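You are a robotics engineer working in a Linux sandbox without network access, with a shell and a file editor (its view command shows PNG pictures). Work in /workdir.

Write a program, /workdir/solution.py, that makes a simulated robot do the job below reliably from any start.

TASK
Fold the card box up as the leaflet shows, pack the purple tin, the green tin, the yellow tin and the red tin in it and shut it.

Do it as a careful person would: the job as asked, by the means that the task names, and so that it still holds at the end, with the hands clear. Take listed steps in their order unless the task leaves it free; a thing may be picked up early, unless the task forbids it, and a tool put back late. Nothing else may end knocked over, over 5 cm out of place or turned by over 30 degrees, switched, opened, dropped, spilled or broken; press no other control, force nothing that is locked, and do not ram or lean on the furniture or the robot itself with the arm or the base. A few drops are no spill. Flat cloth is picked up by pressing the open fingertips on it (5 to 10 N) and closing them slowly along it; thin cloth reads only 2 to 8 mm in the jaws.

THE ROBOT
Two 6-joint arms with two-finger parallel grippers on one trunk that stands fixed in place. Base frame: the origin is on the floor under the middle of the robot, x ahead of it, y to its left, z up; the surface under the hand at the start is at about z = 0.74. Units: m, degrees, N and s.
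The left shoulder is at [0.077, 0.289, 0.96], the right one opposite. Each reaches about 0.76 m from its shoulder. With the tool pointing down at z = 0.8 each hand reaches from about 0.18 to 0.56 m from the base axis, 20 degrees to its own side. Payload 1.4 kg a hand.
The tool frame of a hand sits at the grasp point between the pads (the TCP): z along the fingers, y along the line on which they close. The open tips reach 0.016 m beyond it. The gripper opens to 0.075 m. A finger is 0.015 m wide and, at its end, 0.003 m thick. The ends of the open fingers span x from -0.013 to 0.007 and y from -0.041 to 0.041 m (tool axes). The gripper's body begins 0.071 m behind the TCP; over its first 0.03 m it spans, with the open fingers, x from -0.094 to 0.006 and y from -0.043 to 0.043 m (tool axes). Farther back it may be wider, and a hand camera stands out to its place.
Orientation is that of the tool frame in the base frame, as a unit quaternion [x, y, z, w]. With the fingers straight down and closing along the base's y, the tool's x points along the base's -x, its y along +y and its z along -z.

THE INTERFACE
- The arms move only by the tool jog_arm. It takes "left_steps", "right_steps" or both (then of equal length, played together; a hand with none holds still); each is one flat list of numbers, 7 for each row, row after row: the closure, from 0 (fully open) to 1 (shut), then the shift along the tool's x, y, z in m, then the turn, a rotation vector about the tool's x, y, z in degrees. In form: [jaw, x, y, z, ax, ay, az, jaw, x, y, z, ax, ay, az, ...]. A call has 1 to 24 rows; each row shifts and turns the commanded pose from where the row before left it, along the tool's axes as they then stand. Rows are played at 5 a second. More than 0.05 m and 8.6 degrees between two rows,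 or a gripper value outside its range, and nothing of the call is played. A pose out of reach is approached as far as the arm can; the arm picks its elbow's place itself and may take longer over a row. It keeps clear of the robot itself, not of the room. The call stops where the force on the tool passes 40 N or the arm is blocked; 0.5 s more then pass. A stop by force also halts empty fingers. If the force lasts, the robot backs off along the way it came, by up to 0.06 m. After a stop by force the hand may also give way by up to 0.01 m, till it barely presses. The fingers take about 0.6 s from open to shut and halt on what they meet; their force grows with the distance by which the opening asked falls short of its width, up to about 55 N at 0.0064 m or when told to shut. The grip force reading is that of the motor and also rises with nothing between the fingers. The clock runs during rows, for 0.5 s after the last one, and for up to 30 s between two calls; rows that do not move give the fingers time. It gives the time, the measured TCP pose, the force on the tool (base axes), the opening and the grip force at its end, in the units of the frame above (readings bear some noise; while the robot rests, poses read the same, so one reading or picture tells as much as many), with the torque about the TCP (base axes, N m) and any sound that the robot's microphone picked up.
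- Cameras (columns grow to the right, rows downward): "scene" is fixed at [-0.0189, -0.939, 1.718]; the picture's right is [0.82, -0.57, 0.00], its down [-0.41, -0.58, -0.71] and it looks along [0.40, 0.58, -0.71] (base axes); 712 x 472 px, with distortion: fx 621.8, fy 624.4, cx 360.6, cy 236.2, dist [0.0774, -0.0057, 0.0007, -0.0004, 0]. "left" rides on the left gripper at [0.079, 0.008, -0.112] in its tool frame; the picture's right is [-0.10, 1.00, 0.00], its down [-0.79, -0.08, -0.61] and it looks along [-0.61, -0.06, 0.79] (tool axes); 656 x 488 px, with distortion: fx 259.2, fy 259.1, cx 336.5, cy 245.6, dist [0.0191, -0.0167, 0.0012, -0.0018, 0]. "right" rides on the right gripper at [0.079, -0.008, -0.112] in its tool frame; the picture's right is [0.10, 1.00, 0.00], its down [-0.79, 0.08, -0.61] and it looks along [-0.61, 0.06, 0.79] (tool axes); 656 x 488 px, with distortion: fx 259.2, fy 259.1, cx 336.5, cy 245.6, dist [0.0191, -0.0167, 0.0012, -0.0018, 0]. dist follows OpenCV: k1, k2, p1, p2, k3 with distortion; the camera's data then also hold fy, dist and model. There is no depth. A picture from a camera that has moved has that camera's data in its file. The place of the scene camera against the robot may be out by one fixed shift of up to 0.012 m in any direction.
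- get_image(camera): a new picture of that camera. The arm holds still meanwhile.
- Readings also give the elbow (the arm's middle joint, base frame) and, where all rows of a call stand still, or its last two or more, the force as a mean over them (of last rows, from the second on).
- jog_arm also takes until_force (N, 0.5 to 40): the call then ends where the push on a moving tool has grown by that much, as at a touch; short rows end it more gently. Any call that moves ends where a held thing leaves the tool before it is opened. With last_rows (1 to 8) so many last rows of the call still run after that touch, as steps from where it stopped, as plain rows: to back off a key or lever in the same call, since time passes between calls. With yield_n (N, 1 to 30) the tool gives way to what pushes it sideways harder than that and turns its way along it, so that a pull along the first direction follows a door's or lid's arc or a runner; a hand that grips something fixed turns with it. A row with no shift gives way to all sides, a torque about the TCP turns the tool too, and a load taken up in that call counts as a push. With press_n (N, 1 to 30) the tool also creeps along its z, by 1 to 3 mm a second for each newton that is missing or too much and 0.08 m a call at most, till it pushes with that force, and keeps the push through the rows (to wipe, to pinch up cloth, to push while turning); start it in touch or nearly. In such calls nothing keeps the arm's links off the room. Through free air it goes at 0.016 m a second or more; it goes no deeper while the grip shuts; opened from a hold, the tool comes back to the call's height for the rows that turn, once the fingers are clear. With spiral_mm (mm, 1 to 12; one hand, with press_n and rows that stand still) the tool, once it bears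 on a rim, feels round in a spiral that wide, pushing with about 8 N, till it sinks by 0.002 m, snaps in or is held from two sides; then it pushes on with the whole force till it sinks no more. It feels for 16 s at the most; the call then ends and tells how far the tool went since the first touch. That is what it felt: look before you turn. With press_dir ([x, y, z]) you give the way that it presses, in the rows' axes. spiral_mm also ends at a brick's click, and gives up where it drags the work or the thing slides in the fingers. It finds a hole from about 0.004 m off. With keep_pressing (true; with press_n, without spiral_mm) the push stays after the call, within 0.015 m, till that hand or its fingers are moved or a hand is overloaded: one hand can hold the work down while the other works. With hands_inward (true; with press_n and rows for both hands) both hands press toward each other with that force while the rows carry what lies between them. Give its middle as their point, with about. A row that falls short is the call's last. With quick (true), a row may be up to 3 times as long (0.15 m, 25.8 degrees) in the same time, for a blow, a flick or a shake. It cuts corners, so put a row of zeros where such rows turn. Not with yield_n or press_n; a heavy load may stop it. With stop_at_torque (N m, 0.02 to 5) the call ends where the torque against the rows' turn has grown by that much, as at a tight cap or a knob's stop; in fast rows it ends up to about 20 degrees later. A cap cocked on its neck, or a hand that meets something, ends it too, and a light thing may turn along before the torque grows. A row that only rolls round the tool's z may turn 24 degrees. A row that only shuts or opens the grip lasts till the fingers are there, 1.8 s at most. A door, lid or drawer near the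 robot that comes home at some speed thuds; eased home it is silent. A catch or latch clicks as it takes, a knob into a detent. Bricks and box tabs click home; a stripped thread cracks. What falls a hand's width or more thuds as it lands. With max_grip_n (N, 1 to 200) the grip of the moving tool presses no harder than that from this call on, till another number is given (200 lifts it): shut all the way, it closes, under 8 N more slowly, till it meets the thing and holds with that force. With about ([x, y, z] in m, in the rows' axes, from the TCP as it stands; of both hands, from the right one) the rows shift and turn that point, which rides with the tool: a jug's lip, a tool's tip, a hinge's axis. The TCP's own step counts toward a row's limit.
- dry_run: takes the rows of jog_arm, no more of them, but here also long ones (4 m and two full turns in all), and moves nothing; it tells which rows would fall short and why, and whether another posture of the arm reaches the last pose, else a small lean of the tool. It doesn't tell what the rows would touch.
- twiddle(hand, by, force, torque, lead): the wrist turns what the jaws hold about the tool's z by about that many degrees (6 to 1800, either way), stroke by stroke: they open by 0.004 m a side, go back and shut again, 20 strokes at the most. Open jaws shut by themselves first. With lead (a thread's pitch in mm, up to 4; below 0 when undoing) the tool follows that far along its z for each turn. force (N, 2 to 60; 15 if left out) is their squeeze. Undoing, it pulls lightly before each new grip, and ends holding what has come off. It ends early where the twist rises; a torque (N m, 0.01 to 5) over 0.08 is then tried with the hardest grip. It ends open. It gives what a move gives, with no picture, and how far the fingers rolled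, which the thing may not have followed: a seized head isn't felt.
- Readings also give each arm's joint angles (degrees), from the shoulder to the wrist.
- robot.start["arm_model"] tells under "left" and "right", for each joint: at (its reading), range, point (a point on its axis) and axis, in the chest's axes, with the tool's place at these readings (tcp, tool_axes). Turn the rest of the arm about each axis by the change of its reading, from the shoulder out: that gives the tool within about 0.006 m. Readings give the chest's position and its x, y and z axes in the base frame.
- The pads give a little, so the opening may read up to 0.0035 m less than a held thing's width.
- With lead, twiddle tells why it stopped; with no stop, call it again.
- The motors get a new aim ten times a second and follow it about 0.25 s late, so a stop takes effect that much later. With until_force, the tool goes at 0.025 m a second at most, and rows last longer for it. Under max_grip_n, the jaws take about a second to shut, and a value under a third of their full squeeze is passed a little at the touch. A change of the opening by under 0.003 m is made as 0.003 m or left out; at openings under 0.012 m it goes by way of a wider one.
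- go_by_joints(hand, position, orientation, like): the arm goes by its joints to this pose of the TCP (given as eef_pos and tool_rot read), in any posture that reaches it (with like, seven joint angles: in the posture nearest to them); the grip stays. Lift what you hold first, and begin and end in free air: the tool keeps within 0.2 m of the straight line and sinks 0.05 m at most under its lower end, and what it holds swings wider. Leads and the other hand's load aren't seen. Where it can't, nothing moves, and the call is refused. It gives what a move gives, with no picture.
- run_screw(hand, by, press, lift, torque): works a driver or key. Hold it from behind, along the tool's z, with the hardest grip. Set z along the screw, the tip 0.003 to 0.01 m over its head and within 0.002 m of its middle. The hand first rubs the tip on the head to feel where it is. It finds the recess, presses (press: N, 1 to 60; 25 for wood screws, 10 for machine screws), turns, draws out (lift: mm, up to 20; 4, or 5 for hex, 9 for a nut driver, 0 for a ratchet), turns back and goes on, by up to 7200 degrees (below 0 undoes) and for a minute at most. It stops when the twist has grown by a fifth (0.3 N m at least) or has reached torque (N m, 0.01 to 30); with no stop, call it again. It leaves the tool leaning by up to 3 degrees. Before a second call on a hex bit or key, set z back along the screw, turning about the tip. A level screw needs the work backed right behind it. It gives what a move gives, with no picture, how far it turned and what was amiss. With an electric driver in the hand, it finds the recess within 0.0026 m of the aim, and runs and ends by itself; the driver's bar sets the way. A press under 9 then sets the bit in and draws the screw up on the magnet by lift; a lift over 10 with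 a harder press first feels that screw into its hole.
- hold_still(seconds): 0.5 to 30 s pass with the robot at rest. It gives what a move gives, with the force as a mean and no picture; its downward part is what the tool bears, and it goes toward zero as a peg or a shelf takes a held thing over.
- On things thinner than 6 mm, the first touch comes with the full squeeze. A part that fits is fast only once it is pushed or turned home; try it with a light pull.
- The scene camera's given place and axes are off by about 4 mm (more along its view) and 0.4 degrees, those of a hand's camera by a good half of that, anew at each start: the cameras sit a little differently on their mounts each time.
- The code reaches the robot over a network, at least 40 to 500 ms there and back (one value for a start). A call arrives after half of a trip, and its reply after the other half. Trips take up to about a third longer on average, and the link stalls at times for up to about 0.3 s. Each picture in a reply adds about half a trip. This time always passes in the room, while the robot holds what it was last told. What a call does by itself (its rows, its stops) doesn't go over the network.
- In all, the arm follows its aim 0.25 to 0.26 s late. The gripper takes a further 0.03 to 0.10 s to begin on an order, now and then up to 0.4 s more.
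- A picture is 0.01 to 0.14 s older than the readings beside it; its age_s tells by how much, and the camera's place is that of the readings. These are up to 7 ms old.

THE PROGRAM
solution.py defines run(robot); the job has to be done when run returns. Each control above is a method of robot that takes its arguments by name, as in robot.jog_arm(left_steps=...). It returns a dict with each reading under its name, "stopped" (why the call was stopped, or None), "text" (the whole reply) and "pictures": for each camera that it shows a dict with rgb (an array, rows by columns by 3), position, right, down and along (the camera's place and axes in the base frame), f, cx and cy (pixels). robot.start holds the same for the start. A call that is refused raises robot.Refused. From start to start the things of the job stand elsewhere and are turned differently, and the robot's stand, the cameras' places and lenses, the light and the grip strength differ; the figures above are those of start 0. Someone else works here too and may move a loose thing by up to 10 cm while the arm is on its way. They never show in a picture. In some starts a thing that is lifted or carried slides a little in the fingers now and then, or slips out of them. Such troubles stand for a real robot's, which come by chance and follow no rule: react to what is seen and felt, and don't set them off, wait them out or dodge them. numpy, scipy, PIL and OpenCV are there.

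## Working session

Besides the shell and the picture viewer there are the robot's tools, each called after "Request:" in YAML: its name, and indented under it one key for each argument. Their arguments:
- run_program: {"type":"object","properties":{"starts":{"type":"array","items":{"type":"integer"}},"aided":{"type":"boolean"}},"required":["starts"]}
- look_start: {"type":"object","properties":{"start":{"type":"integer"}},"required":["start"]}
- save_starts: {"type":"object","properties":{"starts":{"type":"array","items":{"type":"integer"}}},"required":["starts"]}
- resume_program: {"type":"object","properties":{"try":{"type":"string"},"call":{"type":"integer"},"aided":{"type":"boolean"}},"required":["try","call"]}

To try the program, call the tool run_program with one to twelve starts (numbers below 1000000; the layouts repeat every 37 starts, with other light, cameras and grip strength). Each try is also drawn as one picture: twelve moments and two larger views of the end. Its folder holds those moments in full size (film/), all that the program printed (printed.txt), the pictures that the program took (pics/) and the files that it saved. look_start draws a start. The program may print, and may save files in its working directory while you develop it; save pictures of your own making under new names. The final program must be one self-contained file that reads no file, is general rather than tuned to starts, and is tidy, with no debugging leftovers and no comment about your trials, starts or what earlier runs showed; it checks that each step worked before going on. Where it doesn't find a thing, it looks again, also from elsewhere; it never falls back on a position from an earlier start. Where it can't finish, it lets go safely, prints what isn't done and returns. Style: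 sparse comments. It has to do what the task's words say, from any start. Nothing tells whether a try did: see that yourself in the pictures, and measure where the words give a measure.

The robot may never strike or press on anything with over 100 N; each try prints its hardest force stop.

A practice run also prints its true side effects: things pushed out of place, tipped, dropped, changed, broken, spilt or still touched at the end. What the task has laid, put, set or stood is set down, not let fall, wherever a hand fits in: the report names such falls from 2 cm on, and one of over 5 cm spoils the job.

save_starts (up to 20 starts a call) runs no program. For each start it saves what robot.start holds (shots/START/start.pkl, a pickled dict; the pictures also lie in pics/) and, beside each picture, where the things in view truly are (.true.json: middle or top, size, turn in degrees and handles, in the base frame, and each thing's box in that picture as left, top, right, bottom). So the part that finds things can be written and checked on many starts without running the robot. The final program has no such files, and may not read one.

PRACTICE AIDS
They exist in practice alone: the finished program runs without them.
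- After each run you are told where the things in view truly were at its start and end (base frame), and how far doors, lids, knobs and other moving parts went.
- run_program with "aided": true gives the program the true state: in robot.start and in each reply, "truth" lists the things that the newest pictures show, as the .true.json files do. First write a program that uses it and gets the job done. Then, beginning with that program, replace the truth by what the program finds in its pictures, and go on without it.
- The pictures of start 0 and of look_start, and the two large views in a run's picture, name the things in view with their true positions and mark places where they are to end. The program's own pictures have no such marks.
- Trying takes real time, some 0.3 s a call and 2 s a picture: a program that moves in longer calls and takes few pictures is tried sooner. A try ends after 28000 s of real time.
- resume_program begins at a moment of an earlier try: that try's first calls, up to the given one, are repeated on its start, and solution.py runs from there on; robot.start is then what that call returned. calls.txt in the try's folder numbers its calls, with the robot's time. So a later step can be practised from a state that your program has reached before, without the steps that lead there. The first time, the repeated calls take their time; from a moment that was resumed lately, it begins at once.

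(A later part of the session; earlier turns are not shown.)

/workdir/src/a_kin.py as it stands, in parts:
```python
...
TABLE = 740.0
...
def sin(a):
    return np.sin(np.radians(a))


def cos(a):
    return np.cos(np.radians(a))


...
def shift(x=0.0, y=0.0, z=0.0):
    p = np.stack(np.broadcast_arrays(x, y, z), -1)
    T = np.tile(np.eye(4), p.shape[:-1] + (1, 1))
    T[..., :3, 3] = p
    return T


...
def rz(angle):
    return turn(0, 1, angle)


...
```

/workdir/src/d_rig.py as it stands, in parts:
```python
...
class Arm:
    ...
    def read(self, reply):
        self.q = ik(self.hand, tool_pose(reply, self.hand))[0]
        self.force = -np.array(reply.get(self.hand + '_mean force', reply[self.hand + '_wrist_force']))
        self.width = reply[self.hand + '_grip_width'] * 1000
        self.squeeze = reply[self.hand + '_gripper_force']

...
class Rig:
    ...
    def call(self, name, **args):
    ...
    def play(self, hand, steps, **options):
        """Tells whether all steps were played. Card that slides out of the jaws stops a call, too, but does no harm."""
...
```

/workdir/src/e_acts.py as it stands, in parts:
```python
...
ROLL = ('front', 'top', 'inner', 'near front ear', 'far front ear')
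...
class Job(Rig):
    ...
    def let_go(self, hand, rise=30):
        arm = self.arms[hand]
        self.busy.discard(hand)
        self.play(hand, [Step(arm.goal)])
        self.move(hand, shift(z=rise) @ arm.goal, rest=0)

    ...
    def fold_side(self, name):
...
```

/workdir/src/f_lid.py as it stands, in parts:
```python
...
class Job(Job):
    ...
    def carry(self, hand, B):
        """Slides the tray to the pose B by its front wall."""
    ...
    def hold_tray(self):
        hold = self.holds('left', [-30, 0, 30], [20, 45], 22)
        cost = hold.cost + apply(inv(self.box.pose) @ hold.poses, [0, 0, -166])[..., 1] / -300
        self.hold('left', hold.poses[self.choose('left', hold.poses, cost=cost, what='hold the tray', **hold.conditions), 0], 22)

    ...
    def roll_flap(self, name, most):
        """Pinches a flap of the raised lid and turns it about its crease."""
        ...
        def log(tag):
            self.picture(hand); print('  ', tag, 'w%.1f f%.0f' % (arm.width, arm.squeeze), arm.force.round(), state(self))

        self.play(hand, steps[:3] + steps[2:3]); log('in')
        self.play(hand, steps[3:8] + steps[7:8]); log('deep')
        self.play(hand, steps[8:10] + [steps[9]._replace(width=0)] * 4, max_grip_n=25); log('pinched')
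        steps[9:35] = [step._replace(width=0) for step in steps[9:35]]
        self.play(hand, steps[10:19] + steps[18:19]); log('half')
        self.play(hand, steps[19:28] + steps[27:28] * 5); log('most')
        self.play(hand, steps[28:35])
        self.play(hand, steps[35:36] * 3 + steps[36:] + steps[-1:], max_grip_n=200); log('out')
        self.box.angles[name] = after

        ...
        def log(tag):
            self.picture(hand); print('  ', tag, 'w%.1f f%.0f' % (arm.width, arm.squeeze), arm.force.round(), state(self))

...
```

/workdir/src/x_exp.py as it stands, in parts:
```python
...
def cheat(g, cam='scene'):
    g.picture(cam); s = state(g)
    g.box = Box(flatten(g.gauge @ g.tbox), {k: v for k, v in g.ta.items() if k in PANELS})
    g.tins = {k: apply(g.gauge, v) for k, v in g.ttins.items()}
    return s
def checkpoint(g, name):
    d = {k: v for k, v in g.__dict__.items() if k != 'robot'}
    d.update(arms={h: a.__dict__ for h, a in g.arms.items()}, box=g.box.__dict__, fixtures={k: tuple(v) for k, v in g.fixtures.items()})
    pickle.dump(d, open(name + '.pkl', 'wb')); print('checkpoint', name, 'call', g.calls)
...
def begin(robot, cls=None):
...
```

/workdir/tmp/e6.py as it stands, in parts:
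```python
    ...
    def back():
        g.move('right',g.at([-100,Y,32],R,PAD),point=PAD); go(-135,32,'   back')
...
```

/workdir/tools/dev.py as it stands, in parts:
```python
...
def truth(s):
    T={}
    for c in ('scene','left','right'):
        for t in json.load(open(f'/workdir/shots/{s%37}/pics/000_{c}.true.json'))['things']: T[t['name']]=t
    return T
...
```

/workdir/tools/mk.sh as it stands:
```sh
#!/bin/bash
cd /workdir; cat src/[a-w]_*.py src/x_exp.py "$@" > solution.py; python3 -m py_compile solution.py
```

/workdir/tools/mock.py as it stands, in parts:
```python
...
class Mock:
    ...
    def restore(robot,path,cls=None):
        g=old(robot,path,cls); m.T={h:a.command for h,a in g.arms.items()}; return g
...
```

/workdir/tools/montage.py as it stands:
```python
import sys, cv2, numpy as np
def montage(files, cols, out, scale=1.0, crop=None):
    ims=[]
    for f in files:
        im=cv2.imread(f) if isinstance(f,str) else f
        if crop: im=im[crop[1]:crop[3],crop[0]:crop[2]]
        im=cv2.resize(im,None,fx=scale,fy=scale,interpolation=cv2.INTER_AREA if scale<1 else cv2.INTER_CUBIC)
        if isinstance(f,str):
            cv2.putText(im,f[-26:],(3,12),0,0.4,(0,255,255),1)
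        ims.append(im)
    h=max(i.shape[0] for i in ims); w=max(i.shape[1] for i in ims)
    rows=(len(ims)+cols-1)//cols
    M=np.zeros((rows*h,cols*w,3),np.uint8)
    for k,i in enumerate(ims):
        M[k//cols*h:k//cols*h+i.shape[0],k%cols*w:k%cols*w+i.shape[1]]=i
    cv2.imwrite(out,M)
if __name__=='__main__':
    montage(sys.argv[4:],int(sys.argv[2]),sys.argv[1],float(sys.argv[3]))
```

Request:
resume_program:
  try: "054_start1"
  call: 336
  aided: true

```text
start 1: the program crashed; ended at 694 s after 111 calls; force stops 1, the hardest at 40 N; side effects: tin box is still touched; picture: runs/055_start1/film.png
truly, at the start (base frame, m): card box middle [0.372, -0.068, 0.741], turned 170.0 degrees; purple tin middle [0.247, 0.244, 0.75], turned 68.0 degrees; card box inside top [0.372, -0.07, 0.743], turned 170.0 degrees; green tin middle [0.344, 0.269, 0.75], turned -8.0 degrees; yellow tin middle [0.422, 0.243, 0.75], turned -84.0 degrees; red tin middle [0.509, 0.229, 0.75], turned -97.0 degrees; card box right side middle [0.262, -0.049, 0.741], turned to 0.0 degrees (shut 90.0, open 0.0); card box right front ear middle [0.281, 0.061, 0.741], turned to -0.0 degrees (shut 90.0, open 0.0); card box front wall middle [0.392, 0.042, 0.741], turned to -0.0 degrees (shut 90.0, open 0.0); card box wall top middle [0.396, 0.071, 0.741], turned to -0.0 degrees (shut 90.0, open 0.0); card box right back ear middle [0.243, -0.16, 0.741], turned to 0.0 degrees (shut 90.0, open 0.0); card box inner wall middle [0.401, 0.099, 0.741], turned to -0.0 degrees (shut 90.0, open 0.0); card box back wall middle [0.353, -0.179, 0.741], turned to -0.0 degrees (shut 90.0, open 0.0); card box left side middle [0.483, -0.087, 0.741], turned to 0.0 degrees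 (shut 90.0, open 0.0); card box left front ear middle [0.502, 0.023, 0.741], turned to -0.0 degrees (shut 90.0, open 0.0); card box right lid wing middle [0.234, -0.27, 0.741], turned to 0.0 degrees (shut 90.0, open 0.0)
truly, at the end (base frame, m): card box middle [0.363, 0.066, 0.741], turned 171.0 degrees; purple tin middle [0.247, 0.244, 0.75], turned 68.0 degrees; card box inside top [0.363, 0.064, 0.743], turned 171.0 degrees; green tin middle [0.344, 0.269, 0.75], turned -8.0 degrees; red tin middle [0.509, 0.229, 0.75], turned -97.0 degrees; card box inner wall middle [0.376, 0.144, 0.767], turned to 89.3 degrees (shut 90.0, open 0.0); card box front wall middle [0.377, 0.151, 0.767], turned to 89.4 degrees (shut 90.0, open 0.0); card box wall top middle [0.376, 0.148, 0.793], turned to 89.9 degrees (shut 90.0, open 0.0); card box left side middle [0.449, 0.052, 0.767], turned to 89.7 degrees (shut 90.0, open 0.0); card box right side middle [0.278, 0.079, 0.767], turned to 91.4 degrees (shut 90.0, open 0.0); card box left back ear middle [0.408, -0.025, 0.767], turned to 91.4 degrees (shut 90.0, open 0.0); card box right back ear middle [0.294, -0.006, 0.766], turned to 92.4 degrees (shut 90.0, open 0.0); card box back wall middle [0.346, -0.045, 0.745], turned to 7.8 degrees (shut 90.0, open 0.0); card box right lid wing middle [0.238, -0.138, 0.772], turned to 60.5 degrees (shut 90.0, open 0.0); card box lid middle [0.329, -0.15, 0.755], turned to -3.2 degrees (shut 90.0, open 0.0); card box lid flap middle [0.313, -0.251, 0.763], turned to -0.3 degrees (shut 90.0, open 0.0)
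truly, parts that move: card box right side turns from 90 (shut) to 0 (open) degrees: 0 at the start, 0 to 91.5 on the way, 91.4 at the end; card box right front ear turns from 90 (shut) to 0 (open) degrees: -0 at the start, -0 to 89.6 on the way, 89.6 at the end; card box front wall turns from 90 (shut) to 0 (open) degrees: -0 at the start, -0 to 89.6 on the way, 89.4 at the end; card box wall top turns from 90 (shut) to 0 (open) degrees: -0 at the start, -0 to 92.6 on the way, 89.9 at the end; card box right back ear turns from 90 (shut) to 0 (open) degrees: 0 at the start, 0 to 93.8 on the way, 92.4 at the end; card box inner wall turns from 90 (shut) to 0 (open) degrees: -0 at the start, -0 to 89.3 on the way, 89.3 at the end; card box back wall turns from 90 (shut) to 0 (open) degrees: -0 at the start, -0.3 to 83.6 on the way, 7.8 at the end; card box left side turns from 90 (shut) to 0 (open) degrees: 0 at the start, 0 to 89.8 on the way, 89.7 at the end
own the far wing right score 0.25 of 0.25
  first [20] cant [-70] [1] [-35]
   in w75.1 f0 [-0.  0. -1.] box d(0 0 0.1) t0 back~29 nw~61 fw=62
   deep w68.1 f0 [3. 0. 1.] box d(0 0 0.1) t0 back~29 nw~61 lid=2 fw=62
STOP right stopped in row 6 (right hand): the held thing left the tool; the commanded pose is now the measured one
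   100 w44.4 f6 [-4. -1.  3.] box d(1 -1 0.3) t0 back~29 nw~61 lid=1 fw=95
   130 w42.9 f58 [-4.  2. -1.] box d(-2 1 -1.9) t0 back~29 nw~61 lid=4 fw=102
   most w42.9 f58 [-1. -1. -1.] box d(-3 3 -2.9) t0 back~29 nw~61 lid=7 fw=102
   out w64.4 f0 [ 3. -1.  0.] box d(-3 3 -2.8) t0 back=30 nw~61 fw~102
checkpoint wings call 432
  plan turn the tuck right score 0.77 of 0.77
  first [5] last [-38] cant [0] [1] [-40]
   in w60.7 f0 [ 0.  0. -2.] box d(-0 -0 -0.1) t0 back~30 nw=60 fw~102
   deep w20.0 f0 [-0. -1. -0.] box d(-0 -0 -0.1) t0 back~30 nw=60 fw~102
   pinched w0.0 f0 [ 1. -1.  0.] box d(-0 -0 -0.1) t0 back~30 nw=60 fw~102
   half w0.0 f0 [ 3.  0. -0.] box d(-0 -0 -0.1) t0 back~30 nw=60 lid=-1 fw~102
   most w0.0 f0 [ 1.  1. -1.] box d(-0 -0 -0.1) t0 back~30 nw=60 lid=-3 fw=62
   out w35.9 f0 [2. 2. 1.] box d(-0 -0 0.0) t0 back=8 nw=60 lid=-3 fw~62
checkpoint tuckroll call 447
  why right 114 j4[0]=-6.61 j6[6]=-6.52 trunk[0]=-3.37
  why right 109 j6[6]=-7.36 j4[0]=-7.09 trunk[0]=-3.58
Traceback (most recent call last):
  File "solution.py", line 1243, in run
    g.roll_flap('tuck',135); cheat(g); checkpoint(g,'tuckroll'); g.crimp_flap('tuck',175); print(cheat(g))
                                                                 ~~~~~~~~~~~~^^^^^^^^^^^^
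  File "solution.py", line 1137, in crimp_flap
    i, steps = self.work_flap(name, 'press down', poses, gape, self.leaned(real).but({name: flap}), cost, key, (name, 'lid', 'tuck'))
               ~~~~~~~~~~~~~~^^^^^^^^^^^^^^^^^^^^^^^^^^^^^^^^^^^^^^^^^^^^^^^^^^^^^^^^^^^^^^^^^^^^^^^^^^^^^^^^^^^^^^^^^^^^^^^^^^^^^^^^
  File "solution.py", line 1058, in work_flap
    i = self.choose('right', poses[:, key], gape[:, key], cost, f'{what} the {name}', box=box.pick((slice(None), key)), touch=touch)
  File "solution.py", line 564, in choose
    raise Trouble(f'found no way for the {hand} hand to {what}')
<run_path>.Trouble: found no way for the right hand to press down the tuck
```

```bash
cd /workdir && cat runs/055_start1/printed.txt | head -50; ls runs/055_start1/pics | grep png | tr '\n' ' '
```

```text
  plan slide the tray left score 1.44 of 1.50
box d(0 -4 0.2) t0 back=28
  plan hold the tray left score 1.50 of 1.50
  land left -2.5 F -1.1 -> -6.0 rise 0.5 [-0.7  0.6]
  hold left [-1. 46.  4.] tilt 12 [ -3.   0. -21.]
  plan turn the near wing right score 0.64 of 0.64
  first [30] last [2] cant [56] [1] [27]
   in w60.3 f0 [ 1.  0. -2.] box d(-0 -0 0.0) t0 back=28 lid=-1
   deep w20.4 f0 [-1.  0. -1.] box d(-0 -0 0.0) t0 back~28 lid=3
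   pinched w2.2 f26 [ 2.  1. -3.] box d(-0 -0 -0.0) t0 back~28 lid=6
   half w2.6 f26 [ 2.  1. -1.] box d(-0 -0 0.1) t0 back=39 nw=55 lid=5
   most w2.6 f26 [ 3. -0. -0.] box d(-0 -0 0.6) t0 back=28 nw=113 lid=1 tuck=-5
   out w36.3 f0 [-1. -0.  2.] box d(-1 0 -0.1) t0 back=30 nw=61 tuck=-2
checkpoint nearoll call 369
  plan press down the near wing right score 0.23 of 0.40
  first [20] cant [48] [1] [35]
   in w75.1 f0 [-0.  1. -1.] box d(0 0 -0.0) t0 back=30 nw=61 tuck=-2
STOP right stopped in row 7 (left hand): the force on the tool passed its limit at 40 N (the readings are from after the stop); the commanded pose is now the measured one
   deep w68.1 f0 [-0. -1.  1.] box d(0 0 -0.0) t0 back=46 nw=61 lid=2
   99 w45.1 f3 [-1.  1.  1.] box d(0 0 0.2) t0 back=46 nw=78 lid=2
   130 w42.9 f57 [ 4.  4. -6.] box d(3 6 3.7) t0 back=38 nw=86 lid=10
   most w42.9 f58 [ 2.  2. -5.] box d(4 8 4.2) t0 back=34 nw=86 lid=12
   out w64.8 f0 [ 2. -1.  1.] box d(4 8 4.3) t0 back=30 nw=61
  plan slide the tray left score 1.44 of 1.50
box d(7 -2 2.1) t0 back=29 nw=61 lid=-1
  plan hold the tray left score 1.50 of 1.50
  land left -5 F -1.0 -> -8.7 rise 1.2 [ 7.6 -0.7]
  hold left [ 9. 45.  4.] tilt 12 [  2.   1. -24.]
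checkpoint near call 402
  plan turn the far wing right score 0.80 of 0.80
  first [30] last [26] cant [-75] [1] [-27]
   in w59.9 f0 [-2.  1.  1.] box d(0 0 0.0) t0 back~29 nw~61 lid=-1
   deep w20.0 f0 [5. 1. 0.] box d(0 0 0.0) t0 back~29 nw~61 lid=3
   pinched w2.2 f26 [ 1. -0. -1.] box d(0 0 0.0) t0 back~29 nw~61 lid=5 fw=1
   half w2.2 f26 [-4. -1. -2.] box d(0 0 0.0) t0 back~29 nw~61 lid=4 fw=56
   most w2.2 f26 [-5. -1.  3.] box d(0 0 -0.2) t0 back=52 nw~61 fw=115
   out w36.6 f0 [5. 1. 1.] box d(0 0 -0.2) t0 back=29 nw=61 fw=62
checkpoint farroll call 417
  why right 12 tuck[6]=0.25 rack[0]=0.41 j4[0]=0.54
  why right 17 tuck[6]=0.25 j4[0]=1.20 rack[0]=1.34
  plan press down the far wing right score 0.25 of 0.25
  first [20] cant [-70] [1] [-35]
   in w75.1 f0 [-0.  0. -1.] box d(0 0 0.1) t0 back~29 nw~61 fw=62
   deep w68.1 f0 [3. 0. 1.] box d(0 0 0.1) t0 back~29 nw~61 lid=2 fw=62
STOP right stopped in row 6 (right hand): the held thing left the tool; the commanded pose is now the measured one
   100 w44.4 f6 [-4. -1.  3.] box d(1 -1 0.3) t0 back~29 nw~61 lid=1 fw=95
   130 w42.9 f58 [-4.  2. -1.] box d(-2 1 -1.9) t0 back~29 nw~61 lid=4 fw=102
   most w42.9 f58 [-1. -1. -1.] box d(-3 3 -2.9) t0 back~29 nw~61 lid=7 fw=102
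   out w64.4 f0 [ 3. -1.  0.] box d(-3 3 -2.8) t0 back=30 nw~61 fw~102
checkpoint wings call 432
402_scene.png 413_right.png 415_right.png 417_right.png 419_right.png 422_right.png 425_right.png 426_scene.png 429_right.png 431_right.png 433_right.png 435_right.png 437_right.png 439_right.png 440_scene.png 450_scene.png 462_right.png 464_right.png 466_right.png 468_right.png 471_right.png 474_right.png 475_scene.png 478_right.png 480_right.png 483_right.png 485_right.png 487_right.png 489_right.png 490_scene.png 493_right.png 495_right.png 497_right.png 499_right.png 501_right.png 504_right.png 505_scene.png 
```

```bash
cd /workdir/runs/055_start1/pics && python3 ../../../tools/montage.py /workdir/tmp/m.png 4 0.6 429_right.png 431_right.png 433_right.png 435_right.png 478_right.png 480_right.png 483_right.png 485_right.png 493_right.png 495_right.png 497_right.png 499_right.png
```

```text
(no output)
```

View /workdir/tmp/m.png

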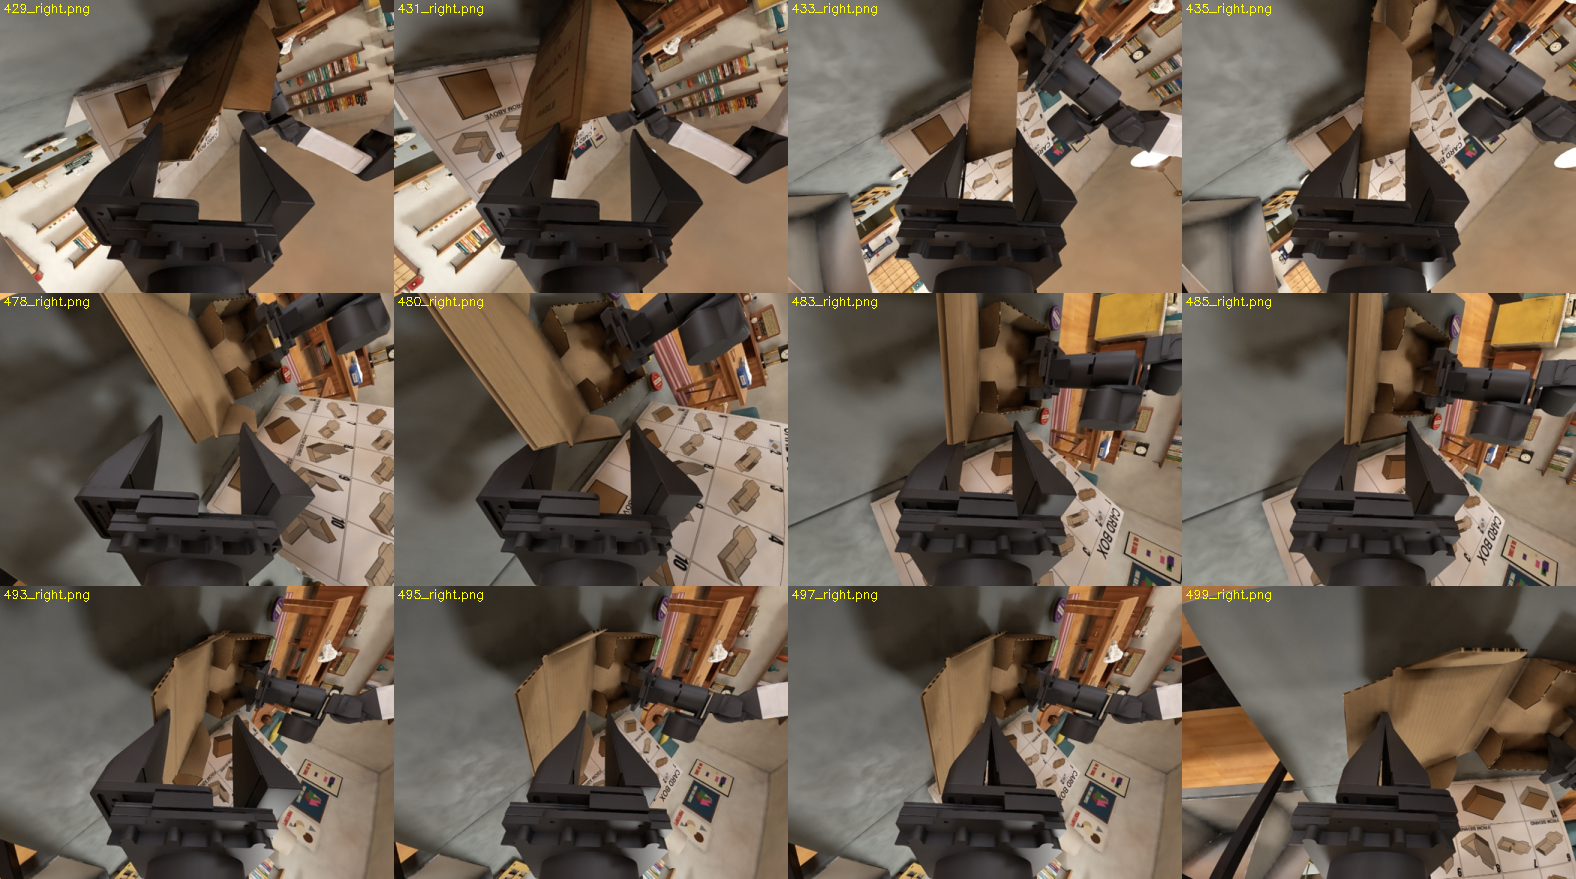

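```bash
cd /workdir
python3 - <<'E'
s=open('/workdir/src/f_lid.py').read()
s=s.replace("""        self.play(hand, steps[28:35])
""","""        for wait in getattr(self, 'waits', ()):
            for _ in range(wait // 30): self.call('hold_still', seconds=30)
            if wait % 30: self.call('hold_still', seconds=wait % 30)
            self.play(hand, steps[28:35] + steps[35:36] * 4, max_grip_n=200); log('after %d' % wait)
            self.call('hold_still', seconds=10); log('later')
            self.play(hand, steps[34:35] * 5 + steps[33:26:-1] + steps[27:28] * 2, max_grip_n=25); log('again')
        self.play(hand, steps[28:35])
""")
open('/workdir/src/f_lid.py','w').write(s)
E
cat > tmp/r.py <<'E'
def run(robot):
    g=restore(robot,'055_start1/nearoll.pkl'); g.hide=ROLL+('near side','far side','near back ear','far back ear')
    g.waits=(0,0,10,30,90,240)
    g.roll_flap('near wing',115)
E
tools/mk.sh tmp/r.py && python3 tools/mock.py 1 2>&1 | grep -v "^   [a-z0-9 ]* w"
```

```text
  plan turn the near wing right score 1.25 of 1.32
  first [4] last [2] cant [47] [1] [27]
rows 221
```

Request:
resume_program:
  try: "055_start1"
  call: 369
  aided: true

```text
start 1: the program ran to its end; ended at 1093 s after 63 calls; force stops 0; side effects: tin box is still touched; picture: runs/056_start1/film.png
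truly, at the start (base frame, m): card box middle [0.372, -0.068, 0.741], turned 170.0 degrees; purple tin middle [0.247, 0.244, 0.75], turned 68.0 degrees; card box inside top [0.372, -0.07, 0.743], turned 170.0 degrees; green tin middle [0.344, 0.269, 0.75], turned -8.0 degrees; yellow tin middle [0.422, 0.243, 0.75], turned -84.0 degrees; red tin middle [0.509, 0.229, 0.75], turned -97.0 degrees; card box right side middle [0.262, -0.049, 0.741], turned to 0.0 degrees (shut 90.0, open 0.0); card box right front ear middle [0.281, 0.061, 0.741], turned to -0.0 degrees (shut 90.0, open 0.0); card box front wall middle [0.392, 0.042, 0.741], turned to -0.0 degrees (shut 90.0, open 0.0); card box wall top middle [0.396, 0.071, 0.741], turned to -0.0 degrees (shut 90.0, open 0.0); card box right back ear middle [0.243, -0.16, 0.741], turned to 0.0 degrees (shut 90.0, open 0.0); card box inner wall middle [0.401, 0.099, 0.741], turned to -0.0 degrees (shut 90.0, open 0.0); card box back wall middle [0.353, -0.179, 0.741], turned to -0.0 degrees (shut 90.0, open 0.0); card box left side middle [0.483, -0.087, 0.741], turned to 0.0 degrees (shut 90.0, open 0.0); card box left front ear middle [0.502, 0.023, 0.741], turned to -0.0 degrees (shut 90.0, open 0.0); card box right lid wing middle [0.234, -0.27, 0.741], turned to 0.0 degrees (shut 90.0, open 0.0)
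truly, at the end (base frame, m): card box middle [0.408, 0.08, 0.741], turned 180.0 degrees; card box inside top [0.408, 0.078, 0.743], turned 180.0 degrees; card box inner wall middle [0.408, 0.159, 0.767], turned to 88.5 degrees (shut 90.0, open 0.0); card box front wall middle [0.408, 0.166, 0.767], turned to 89.4 degrees (shut 90.0, open 0.0); card box wall top middle [0.408, 0.163, 0.792], turned to 90.7 degrees (shut 90.0, open 0.0); card box right side middle [0.322, 0.08, 0.767], turned to 91.3 degrees (shut 90.0, open 0.0); card box left side middle [0.494, 0.079, 0.767], turned to 89.5 degrees (shut 90.0, open 0.0); card box right back ear middle [0.35, -0.002, 0.766], turned to 92.3 degrees (shut 90.0, open 0.0); card box left back ear middle [0.465, -0.003, 0.767], turned to 91.2 degrees (shut 90.0, open 0.0); card box right lid wing middle [0.315, -0.135, 0.789], turned to 60.4 degrees (shut 90.0, open 0.0); card box back wall middle [0.407, -0.03, 0.753], turned to 26.2 degrees (shut 90.0, open 0.0); card box lid flap middle [0.406, -0.236, 0.781], turned to -1.1 degrees (shut 90.0, open 0.0); card box lid middle [0.407, -0.134, 0.772], turned to -20.7 degrees (shut 90.0, open 0.0); card box left lid wing middle [0.508, -0.138, 0.772], turned to 0.2 degrees (shut 90.0, open 0.0); box leaflet middle [0.636, -0.038, 0.873], turned -91.0 degrees
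truly, parts that move: card box right side turns from 90 (shut) to 0 (open) degrees: 0 at the start, 0 to 91.5 on the way, 91.3 at the end; card box right front ear turns from 90 (shut) to 0 (open) degrees: -0 at the start, -0 to -0 on the way, -0 at the end; card box front wall turns from 90 (shut) to 0 (open) degrees: -0 at the start, -0 to 89.6 on the way, 89.4 at the end; card box wall top turns from 90 (shut) to 0 (open) degrees: -0 at the start, -0 to 92.6 on the way, 90.7 at the end; card box right back ear turns from 90 (shut) to 0 (open) degrees: 0 at the start, 0 to 92.4 on the way, 92.3 at the end; card box inner wall turns from 90 (shut) to 0 (open) degrees: -0 at the start, -0 to 88.5 on the way, 88.5 at the end; card box back wall turns from 90 (shut) to 0 (open) degrees: -0 at the start, -0 to 55 on the way, 26.2 at the end; card box left side turns from 90 (shut) to 0 (open) degrees: 0 at the start, 0 to 89.8 on the way, 89.5 at the end
  plan turn the near wing right score 1.25 of 1.32
  first [4] last [2] cant [47] [1] [27]
   in w60.3 f0 [ 1. -0. -1.] box d(0 0 -0.0) t0 back=26 nw=61 lid=-1 tuck=-2
   deep w21.5 f7 [-3.  9. -5.] box d(1 19 -3.3) t0 back=54 nw=60 lid=-27 tuck=-5
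   pinched w18.9 f22 [ 1.  7. -4.] box d(1 19 -3.8) t0 back=55 nw=60 lid=-28 tuck=-11
   half w0.0 f8 [ 2.  1. -0.] box d(1 19 -3.2) t0 back=26 nw=60 lid=-21 tuck=-1
   most w0.0 f8 [ 2. -0. -0.] box d(1 19 -3.2) t0 back=26 nw=60 lid=-21 tuck=-1
   after 0 w35.9 f0 [-1. -1.  0.] box d(1 19 -3.2) t0 back=26 nw=60 lid=-21 tuck=-1
   later w35.9 f0 [-0. -0. -0.] box d(1 19 -3.2) t0 back=26 nw=60 lid=-21 tuck=-1
   again w0.0 f0 [ 2. -0. -0.] box d(1 19 -3.2) t0 back=26 nw=60 lid=-21 tuck=-1
   after 0 w35.9 f0 [-2. -1. -0.] box d(1 19 -3.1) t0 back=26 nw=60 lid=-21 tuck=-1
   later w35.9 f0 [-1. -0.  0.] box d(1 19 -3.2) t0 back=26 nw=60 lid=-21 tuck=-1
   again w0.0 f0 [ 2.  0. -0.] box d(1 19 -3.2) t0 back=26 nw=60 lid=-21 tuck=-1
   after 10 w35.9 f0 [-2. -1.  0.] box d(1 19 -3.2) t0 back=26 nw=60 lid=-21 tuck=-1
   later w35.9 f0 [-1. -0.  0.] box d(1 19 -3.2) t0 back=26 nw=60 lid=-21 tuck=-1
   again w0.0 f0 [2. 0. 0.] box d(1 19 -3.2) t0 back=26 nw=60 lid=-21 tuck=-1
   after 30 w35.9 f0 [-2. -1.  0.] box d(0 19 -3.2) t0 back=26 nw=60 lid=-21 tuck=-1
   later w35.9 f0 [-1. -1.  0.] box d(0 19 -3.2) t0 back=26 nw=60 lid=-21 tuck=-1
   again w0.0 f46 [ 2.  0. -0.] box d(0 19 -3.2) t0 back=26 nw=60 lid=-21 tuck=-1
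   after 90 w35.9 f0 [-1. -1.  0.] box d(-0 18 -3.2) t0 back=26 nw=60 lid=-21 tuck=-1
   later w35.9 f0 [-1. -0.  0.] box d(-0 18 -3.2) t0 back=26 nw=60 lid=-21 tuck=-1
   again w0.0 f27 [ 2.  0. -0.] box d(-0 18 -3.2) t0 back=26 nw=60 lid=-21 tuck=-1
   after 240 w35.9 f0 [-2. -1.  0.] box d(-0 18 -3.2) t0 back=26 nw=60 lid=-21 tuck=-1
   later w35.9 f0 [-1. -1.  0.] box d(-0 18 -3.2) t0 back=26 nw=60 lid=-21 tuck=-1
   again w0.0 f0 [ 2. -0. -0.] box d(-0 18 -3.2) t0 back=26 nw=60 lid=-21 tuck=-1
   out w35.9 f0 [ 1. -0.  2.] box d(-0 18 -3.2) t0 back=26 nw=60 lid=-21 tuck=-1
```

```bash
cd /workdir && cat > tmp/r.py <<'E'
def run(robot):
    g=restore(robot,'055_start1/near.pkl'); g.hide=ROLL+('near side','far side','near back ear','far back ear','near wing','back','lid','tuck')
    g.waits=(0,0,10,30,90,240)
    g.roll_flap('far wing',115)
E
tools/mk.sh tmp/r.py
```

```text
(no output)
```

Request:
resume_program:
  try: "055_start1"
  call: 402
  aided: true

```text
start 1: the program ran to its end; ended at 1142 s after 63 calls; force stops 2, the hardest at 40 N; side effects: tin box is still touched; picture: runs/057_start1/film.png
truly, at the start (base frame, m): card box middle [0.372, -0.068, 0.741], turned 170.0 degrees; purple tin middle [0.247, 0.244, 0.75], turned 68.0 degrees; card box inside top [0.372, -0.07, 0.743], turned 170.0 degrees; green tin middle [0.344, 0.269, 0.75], turned -8.0 degrees; yellow tin middle [0.422, 0.243, 0.75], turned -84.0 degrees; red tin middle [0.509, 0.229, 0.75], turned -97.0 degrees; card box right side middle [0.262, -0.049, 0.741], turned to 0.0 degrees (shut 90.0, open 0.0); card box right front ear middle [0.281, 0.061, 0.741], turned to -0.0 degrees (shut 90.0, open 0.0); card box front wall middle [0.392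, 0.042, 0.741], turned to -0.0 degrees (shut 90.0, open 0.0); card box wall top middle [0.396, 0.071, 0.741], turned to -0.0 degrees (shut 90.0, open 0.0); card box right back ear middle [0.243, -0.16, 0.741], turned to 0.0 degrees (shut 90.0, open 0.0); card box inner wall middle [0.401, 0.099, 0.741], turned to -0.0 degrees (shut 90.0, open 0.0); card box back wall middle [0.353, -0.179, 0.741], turned to -0.0 degrees (shut 90.0, open 0.0); card box left side middle [0.483, -0.087, 0.741], turned to 0.0 degrees (shut 90.0, open 0.0); card box left front ear middle [0.502, 0.023, 0.741], turned to -0.0 degrees (shut 90.0, open 0.0); card box right lid wing middle [0.234, -0.27, 0.741], turned to 0.0 degrees (shut 90.0, open 0.0)
truly, at the end (base frame, m): card box middle [0.368, 0.063, 0.741], turned 175.0 degrees; purple tin middle [0.247, 0.244, 0.75], turned 68.0 degrees; card box inside top [0.367, 0.061, 0.743], turned 175.0 degrees; green tin middle [0.344, 0.269, 0.75], turned -8.0 degrees; yellow tin middle [0.422, 0.243, 0.75], turned -84.0 degrees; red tin middle [0.509, 0.229, 0.75], turned -97.0 degrees; card box inner wall middle [0.375, 0.142, 0.767], turned to 89.5 degrees (shut 90.0, open 0.0); card box front wall middle [0.376, 0.149, 0.767], turned to 89.4 degrees (shut 90.0, open 0.0); card box wall top middle [0.375, 0.146, 0.793], turned to 89.7 degrees (shut 90.0, open 0.0); card box left side middle [0.454, 0.055, 0.767], turned to 89.5 degrees (shut 90.0, open 0.0); card box right side middle [0.282, 0.071, 0.767], turned to 91.2 degrees (shut 90.0, open 0.0); card box left back ear middle [0.418, -0.025, 0.767], turned to 91.3 degrees (shut 90.0, open 0.0); card box left lid wing middle [0.44, -0.145, 0.819], turned to 60.9 degrees (shut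 90.0, open 0.0); card box right back ear middle [0.303, -0.014, 0.766], turned to 92.3 degrees (shut 90.0, open 0.0); card box back wall middle [0.357, -0.046, 0.753], turned to 27.7 degrees (shut 90.0, open 0.0); card box lid flap middle [0.34, -0.232, 0.847], turned to -0.3 degrees (shut 90.0, open 0.0)
truly, parts that move: card box right side turns from 90 (shut) to 0 (open) degrees: 0 at the start, 0 to 91.5 on the way, 91.2 at the end; card box right front ear turns from 90 (shut) to 0 (open) degrees: -0 at the start, -0 to 89.6 on the way, 89.6 at the end; card box front wall turns from 90 (shut) to 0 (open) degrees: -0 at the start, -0 to 89.5 on the way, 89.4 at the end; card box wall top turns from 90 (shut) to 0 (open) degrees: -0 at the start, -0 to 91.4 on the way, 89.7 at the end; card box right back ear turns from 90 (shut) to 0 (open) degrees: 0 at the start, 0 to 92.4 on the way, 92.3 at the end; card box inner wall turns from 90 (shut) to 0 (open) degrees: -0 at the start, -0 to 89.5 on the way, 89.5 at the end; card box back wall turns from 90 (shut) to 0 (open) degrees: -0 at the start, -0 to 46.2 on the way, 27.7 at the end; card box left side turns from 90 (shut) to 0 (open) degrees: 0 at the start, 0 to 89.7 on the way, 89.5 at the end
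  plan turn the far wing right score 0.80 of 0.80
  first [30] last [26] cant [-75] [1] [-27]
   in w59.9 f0 [-3.  1.  1.] box d(0 0 0.0) t0 
STOP right stopped in row 8 (right hand): the force on the tool passed its limit at 40 N (the readings are from after the stop); the commanded pose is now the measured one
   deep w20.0 f0 [-4. -0.  0.] box d(0 0 0.0) t0 
   pinched w2.2 f26 [ 1.  0. -1.] box d(0 0 0.0) t0 
   half w2.2 f26 [-4. -1. -4.] box d(0 0 0.0) t0 fw=55
   most w2.6 f26 [-2.  1. -4.] box d(0 0 0.0) t0 fw=114
   after 0 w36.3 f0 [3. 1. 1.] box d(1 -1 0.8) t0 fw=61
   later w36.3 f0 [2. 1. 0.] box d(1 -1 0.8) t0 fw=61
   again w0.0 f46 [-2. -1. -0.] box d(1 0 0.7) t0 fw=61
   after 0 w35.9 f0 [3. 1. 1.] box d(1 0 0.8) t0 fw=61
   later w35.9 f0 [2. 1. 0.] box d(1 0 0.8) t0 fw=61
   again w0.0 f27 [-2. -1. -0.] box d(1 0 0.7) t0 fw=61
   after 10 w35.9 f0 [4. 1. 1.] box d(1 0 0.8) t0 fw=61
   later w35.9 f0 [3. 1. 0.] box d(1 0 0.8) t0 fw=61
   again w0.0 f0 [-2. -1. -0.] box d(1 0 0.7) t0 fw=61
   after 30 w35.9 f0 [3. 1. 1.] box d(1 0 0.8) t0 fw=61
   later w35.9 f0 [2. 1. 0.] box d(1 0 0.8) t0 fw=61
   again w0.0 f0 [-2. -1.  0.] box d(1 0 0.7) t0 fw=61
   after 90 w35.9 f0 [3. 1. 0.] box d(1 0 0.8) t0 fw=61
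   later w35.9 f0 [2. 1. 0.] box d(1 0 0.8) t0 fw=61
   again w0.0 f0 [-2. -1. -0.] box d(1 0 0.8) t0 fw=61
   after 240 w35.9 f0 [3. 1. 1.] box d(2 0 0.8) t0 fw=61
   later w35.9 f0 [3. 1. 0.] box d(2 0 0.8) t0 fw=61
   again w0.0 f46 [-2. -0. -0.] box d(2 0 0.8) t0 fw=61
   out w35.9 f0 [1. 0. 2.] box d(2 0 0.8) t0 fw=61
```

```bash
cd /workdir && grep -n -i "force on the tool" runs/055_start1/calls.txt runs/057_start1/calls.txt | cut -c1-400; sed -n 1,3p runs/057_start1/calls.txt | cut -c1-300; cat > tmp/r.py <<'E'
def run(robot):
    g=restore(robot,'054_start1/back.pkl'); g.hide=ROLL+('near side','far side','near back ear','far back ear','back','lid','tuck')
    g.let_go('left'); g.carry('left',shift(400,70,TABLE)@rz(3)); print(cheat(g)); g.hold_tray(); checkpoint(g,'held')
    g.waits=(0,0,10,30,90,240)
    g.roll_flap('near wing',115)
E
tools/mk.sh tmp/r.py
```

```text
1 0.2 s get_image
2 2.6 s jog_arm
3 5.0 s jog_arm
```

Request:
resume_program:
  try: "054_start1"
  call: 336
  aided: true

```text
start 1: the program ran to its end; ended at 1068 s after 81 calls; force stops 0; side effects: tin box is still touched; picture: runs/058_start1/film.png
truly, at the start (base frame, m): card box middle [0.372, -0.068, 0.741], turned 170.0 degrees; purple tin middle [0.247, 0.244, 0.75], turned 68.0 degrees; card box inside top [0.372, -0.07, 0.743], turned 170.0 degrees; green tin middle [0.344, 0.269, 0.75], turned -8.0 degrees; yellow tin middle [0.422, 0.243, 0.75], turned -84.0 degrees; red tin middle [0.509, 0.229, 0.75], turned -97.0 degrees; card box right side middle [0.262, -0.049, 0.741], turned to 0.0 degrees (shut 90.0, open 0.0); card box right front ear middle [0.281, 0.061, 0.741], turned to -0.0 degrees (shut 90.0, open 0.0); card box front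 wall middle [0.392, 0.042, 0.741], turned to -0.0 degrees (shut 90.0, open 0.0); card box wall top middle [0.396, 0.071, 0.741], turned to -0.0 degrees (shut 90.0, open 0.0); card box right back ear middle [0.243, -0.16, 0.741], turned to 0.0 degrees (shut 90.0, open 0.0); card box inner wall middle [0.401, 0.099, 0.741], turned to -0.0 degrees (shut 90.0, open 0.0); card box back wall middle [0.353, -0.179, 0.741], turned to -0.0 degrees (shut 90.0, open 0.0); card box left side middle [0.483, -0.087, 0.741], turned to 0.0 degrees (shut 90.0, open 0.0); card box left front ear middle [0.502, 0.023, 0.741], turned to -0.0 degrees (shut 90.0, open 0.0); card box right lid wing middle [0.234, -0.27, 0.741], turned to 0.0 degrees (shut 90.0, open 0.0)
truly, at the end (base frame, m): card box middle [0.408, 0.062, 0.741], turned -176.0 degrees; purple tin middle [0.247, 0.244, 0.75], turned 68.0 degrees; card box inside top [0.408, 0.06, 0.743], turned -176.0 degrees; card box inner wall middle [0.403, 0.141, 0.767], turned to 88.5 degrees (shut 90.0, open 0.0); card box front wall middle [0.403, 0.148, 0.767], turned to 89.4 degrees (shut 90.0, open 0.0); card box wall top middle [0.403, 0.145, 0.792], turned to 90.7 degrees (shut 90.0, open 0.0); card box left side middle [0.495, 0.067, 0.767], turned to 89.5 degrees (shut 90.0, open 0.0); card box right side middle [0.322, 0.056, 0.767], turned to 91.3 degrees (shut 90.0, open 0.0); card box right lid wing middle [0.33, -0.144, 0.818], turned to 60.8 degrees (shut 90.0, open 0.0); card box lid flap middle [0.427, -0.235, 0.846], turned to -1.5 degrees (shut 90.0, open 0.0); card box left back ear middle [0.472, -0.017, 0.767], turned to 91.3 degrees (shut 90.0, open 0.0); card box right back ear middle [0.356, -0.024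, 0.766], turned to 92.3 degrees (shut 90.0, open 0.0); card box back wall middle [0.415, -0.048, 0.753], turned to 27.3 degrees (shut 90.0, open 0.0); card box lid middle [0.421, -0.143, 0.801], turned to -0.9 degrees (shut 90.0, open 0.0); card box left lid wing middle [0.523, -0.139, 0.803], turned to 0.2 degrees (shut 90.0, open 0.0); box leaflet middle [0.636, -0.038, 0.873], turned -91.0 degrees
truly, parts that move: card box right side turns from 90 (shut) to 0 (open) degrees: 0 at the start, 0 to 91.5 on the way, 91.3 at the end; card box right front ear turns from 90 (shut) to 0 (open) degrees: -0 at the start, -0 to -0 on the way, -0 at the end; card box front wall turns from 90 (shut) to 0 (open) degrees: -0 at the start, -0 to 89.6 on the way, 89.4 at the end; card box wall top turns from 90 (shut) to 0 (open) degrees: -0 at the start, -0 to 92.6 on the way, 90.7 at the end; card box right back ear turns from 90 (shut) to 0 (open) degrees: 0 at the start, 0 to 92.4 on the way, 92.3 at the end; card box inner wall turns from 90 (shut) to 0 (open) degrees: -0 at the start, -0 to 88.5 on the way, 88.5 at the end; card box back wall turns from 90 (shut) to 0 (open) degrees: -0 at the start, -0 to 51.1 on the way, 27.3 at the end; card box left side turns from 90 (shut) to 0 (open) degrees: 0 at the start, 0 to 89.8 on the way, 89.5 at the end
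  plan slide the tray left score 1.44 of 1.50
box d(0 -5 0.2) t0 
  plan hold the tray left score 1.50 of 1.50
  land left -2.5 F -1.1 -> -5.9 rise 0.5 [-0.1  0.5]
  hold left [ 0. 46.  3.] tilt 12 [ -2.  -0. -22.]
checkpoint held call 354
  plan turn the near wing right score 0.64 of 0.64
  first [30] last [2] cant [56] [1] [27]
   in w60.3 f0 [ 2.  0. -1.] box d(-0 -0 0.0) t0 
   deep w19.6 f0 [-2.  0. -1.] box d(-0 -0 -0.0) t0 
   pinched w2.6 f25 [-1. -0. -2.] box d(-0 -0 -0.0) t0 
   half w2.6 f24 [ 2.  2. -0.] box d(-0 -0 -0.0) t0 nw=55
   most w2.6 f24 [ 3. -1. -0.] box d(-0 -0 0.0) t0 nw=113
   after 0 w36.6 f0 [-2. -0.  0.] box d(-1 0 -0.2) t0 nw=61
   later w36.6 f0 [-1. -0.  0.] box d(-1 0 -0.2) t0 nw=61
   again w2.6 f26 [ 4.  1. -1.] box d(-0 -0 0.5) t0 nw=114
   after 0 w36.3 f0 [-2. -0.  0.] box d(-1 0 -0.1) t0 nw=64
   later w36.3 f0 [-2. -0.  1.] box d(-1 0 -0.2) t0 nw=64
   again w2.2 f26 [ 4.  1. -1.] box d(-0 -0 0.7) t0 nw=114
   after 10 w36.3 f0 [-1. -0.  1.] box d(-2 0 -0.2) t0 nw=65
   later w36.3 f0 [-1.  0.  1.] box d(-2 0 -0.2) t0 nw=65
   again w2.2 f26 [ 4.  0. -1.] box d(-1 0 0.7) t0 nw=113
   after 30 w36.3 f0 [-2. -0.  0.] box d(-2 0 -0.2) t0 nw=66
   later w36.3 f0 [-1. -0.  0.] box d(-2 0 -0.2) t0 nw=66
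   again w2.2 f25 [ 2.  1. -1.] box d(-1 0 0.7) t0 nw=113
   after 90 w36.3 f0 [-0. -1.  1.] box d(-2 0 0.1) t0 nw=67
   later w36.3 f0 [-0. -0.  1.] box d(-2 0 0.1) t0 nw=67
   again w2.2 f26 [ 3.  1. -1.] box d(-1 0 0.8) t0 nw=113
   after 240 w36.3 f0 [-1.  0. -0.] box d(-2 0 0.1) t0 nw=67
   later w36.3 f0 [-0. -0. -0.] box d(-2 1 0.1) t0 nw=67
   again w2.6 f25 [ 2.  1. -2.] box d(-1 1 0.7) t0 nw=113
   out w36.6 f0 [-0. -0.  1.] box d(-2 1 0.7) t0 nw=61
```

```bash
cd /workdir
python3 - <<'E'
import sys; sys.path.insert(0,'tools')
from dev import *
import numpy as np
for n in range(37):
    t=truth(n); b=t['card box']; c=np.array(b['centre'])*1000; yaw=(b['yaw'])%360-180
    s=''
    for k in ('purple tin','green tin','yellow tin','red tin'):
        if k in t:
            d=np.array(t[k]['centre'][:2])*1000-c[:2]; a=np.radians(yaw)
            s+=' %s(%4.0f %4.0f|%4.0f %4.0f)'%(k[0],*(d+c[:2]),d[0]*np.cos(a)+d[1]*np.sin(a),-d[0]*np.sin(a)+d[1]*np.cos(a))
    print('%2d %4.0f %4.0f %3.0f'%(n,c[0],c[1],yaw),s)
E
```

```text
 0  478 -191  -8  p( 391   68|-122  244) g( 489   53| -23  243) y( 579   68|  64  271) r( 672   23| 162  239)
 1  372  -68 -10  p( 247  244|-177  286) g( 344  269| -86  327) y( 422  243|  -5  315) r( 509  229|  83  316)
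 2  325  -47  11  p( 221  210| -53  272) g( 314  243|  45  287) y( 408  252| 139  278) r( 489  261| 220  271)
 3  369 -141   4  p( 235  179|-111  329) g( 335  126| -15  269) y( 421  127|  71  264) r( 504  153| 155  284)
 4  363   25  -3  p( 281  276| -95  246) g( 483  276| 107  257) y( 370  259|  -5  234) r( 570  284| 193  269)
 5  301 -160  -5  p( 219  160|-110  312) g( 327  156|  -2  317) y( 424  155|  95  325) r( 523   73| 201  251)
 6  404 -185 -19  p( 273    6|-186  138) g( 395   60| -88  229) y( 480   27|   3  225) r( 566   -9|  96  219)
 7  437    1  -1  p( 329  221|-112  218) g( 429  241| -12  240) y( 523  248|  82  248) r( 615  261| 173  263)
 8  342  -68 -23  p( 214  196|-221  193) g( 308  200|-136  233) y( 426  208| -31  287) r( 499  209|  36  316)
 9  436 -162   0  p( 285  112|-151  274) g( 383  158| -53  320) y( 465  120|  29  282) r( 558  161| 122  323)
10  465 -159  18  p( 393  165|  32  330) g( 474  139| 101  281) y( 574  151| 199  261) r( 674  135| 290  215)
11  396 -121  11  p( 284  178| -53  315) g( 363  200|  29  321) y( 461  212| 127  314) r( 564  185| 223  268)
12  255  -97  -8  p( 210  165| -81  253) g( 291  190|  -4  289) y( 379  204|  81  315) r( 467  204| 168  328)
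13  387 -195  -7  p( 310   69|-109  253) g( 437   96|  14  295) y( 546   30| 130  243) r( 566  129| 138  343)
14  420  -63  -4  p( 335  222|-105  278) g( 441  176|   4  240) y( 526  184|  89  254) r( 612  214| 172  290)
15  500  -54  -1  p( 346  116|-157  167) g( 472  210| -33  263) y( 314  211|-191  262) r( 602  204|  97  260)
16  389  -22 -12  p( 276  256|-168  248) g( 383  234| -59  249) y( 470  227|  27  260) r( 569  267| 116  320)
17  355  -48 -21  p( 254  282|-213  272) g( 359  261|-107  290) y( 271  175|-158  178) r( 525  246|  53  335)
18  310 -141 -30  p( 287  154|-167  244) g( 393  128| -63  274) y( 488   58|  55  261) r( 518  169|  25  372)
19  428 -162 -11  p( 350  146|-135  287) g( 436  158| -53  316) y( 525  144|  37  319) r( 622  143| 132  336)
20  366 -117   4  p( 248   85|-104  210) g( 429  174|  83  286) y( 339  136|  -9  254) r( 510  133| 161  239)
21  358  -96 -21  p( 281  138|-156  191) g( 401  207| -68  298) y( 488  161|  29  287) r( 573  131| 119  289)
22  450 -247 -10  p( 335   60|-167  282) g( 519   39|  18  294) y( 315  -28|-171  192) r( 621    6| 124  279)
23  419 -160   1  p( 340  108| -74  269) g( 509  158|  96  316) y( 512   71|  97  229) r( 617  104| 203  261)
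24  415 -230 -25  p( 310   -9|-189  156) g( 425   28|-100  238) y( 531   39|  -9  293) r( 624   27|  81  321)
25  421 -101  -3  p( 257  149|-177  241) g( 373  134| -60  232) y( 483  139|  49  243) r( 573  177| 137  286)
26  433 -105 -10  p( 311  180|-170  259) g( 442  198| -44  300) y( 535  175|  52  293) r( 613  182| 127  314)
27  420 -230  -9  p( 286   66|-179  271) g( 373   33| -88  252) y( 472   28|  11  263) r( 573   84| 102  334)
28  336 -103  -2  p( 269  135| -75  236) g( 383  210|  36  314) y( 475  176| 129  284) r( 570  206| 223  317)
29  426 -138  -2  p( 249   51|-183  183) g( 336  109| -99  244) y( 442   94|   8  232) r( 538  129| 103  271)
30  422 -243  11  p( 284   11| -87  276) g( 380   48|  14  294) y( 457   21|  85  252) r( 567   69| 202  279)
31  394 -138 -12  p( 280  181|-178  288) g( 373  153| -81  280) y( 284   63|-149  174) r( 506  162|  47  317)
32  412 -102  -1  p( 299  181|-118  281) g( 271   82|-144  182) y( 406  135| -10  237) r( 501  145|  85  249)
33  469 -107  10  p( 393  170| -27  286) g( 482  193|  65  293) y( 580  180| 159  263) r( 669  201| 250  269)
34  316 -121   4  p( 234  126| -65  252) g( 335  167|  39  286) y( 423  161| 126  274) r( 518  110| 218  216)
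35  425 -126   0  p( 322   88|-103  214) g( 410  122| -15  248) y( 512  143|  87  269) r( 624   74| 199  200)
36  275  -42  -1  p( 231  234| -49  275) g( 331  233|  51  276) y( 427  224| 147  269) r( 525  303| 244  349)
```

```bash
cd /workdir && cat > tmp/r.py <<'E'
def run(robot):
    g=begin(robot)
    for name in ('near side','far side'):
        g.fold_side(name); cheat(g)
    checkpoint(g,'sides')
E
tools/mk.sh tmp/r.py; for n in 11 20 16 38; do python3 tools/mock.py $((n%37)) 2>&1 | grep -i "pair\|plan\|Trouble" | tr '\n' ';' | cut -c1-400; echo; done
```

```text
  plan start a fold right score 1.00 of 1.00;  pair fold the near side right work 1.50 hold 1.50 gap 1.22 cost 0.39;  plan start a fold right score 1.00 of 1.00;  pair fold the far side right work 0.73 hold 0.78 gap 0.84 cost 0.76;

  plan start a fold right score 1.00 of 1.00;  pair fold the near side right work 1.19 hold 1.50 gap 1.21 cost 0.37;  plan start a fold right score 1.00 of 1.00;  pair fold the far side right work 0.81 hold 0.59 gap 1.13 cost 0.60;

  plan start a fold right score 1.00 of 1.00;  pair fold the near side right work 1.50 hold 1.50 gap 1.46 cost 0.56;  plan start a fold right score 1.00 of 1.00;  pair fold the far side right work 1.22 hold 1.50 gap 1.41 cost 0.68;

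  plan start a fold right score 1.00 of 1.00;  pair fold the near side right work 1.00 hold 1.49 gap 1.21 cost 0.75;  plan start a fold right score 1.00 of 1.00;  pair fold the far side right work 1.15 hold 1.50 gap 1.12 cost 0.68;
```

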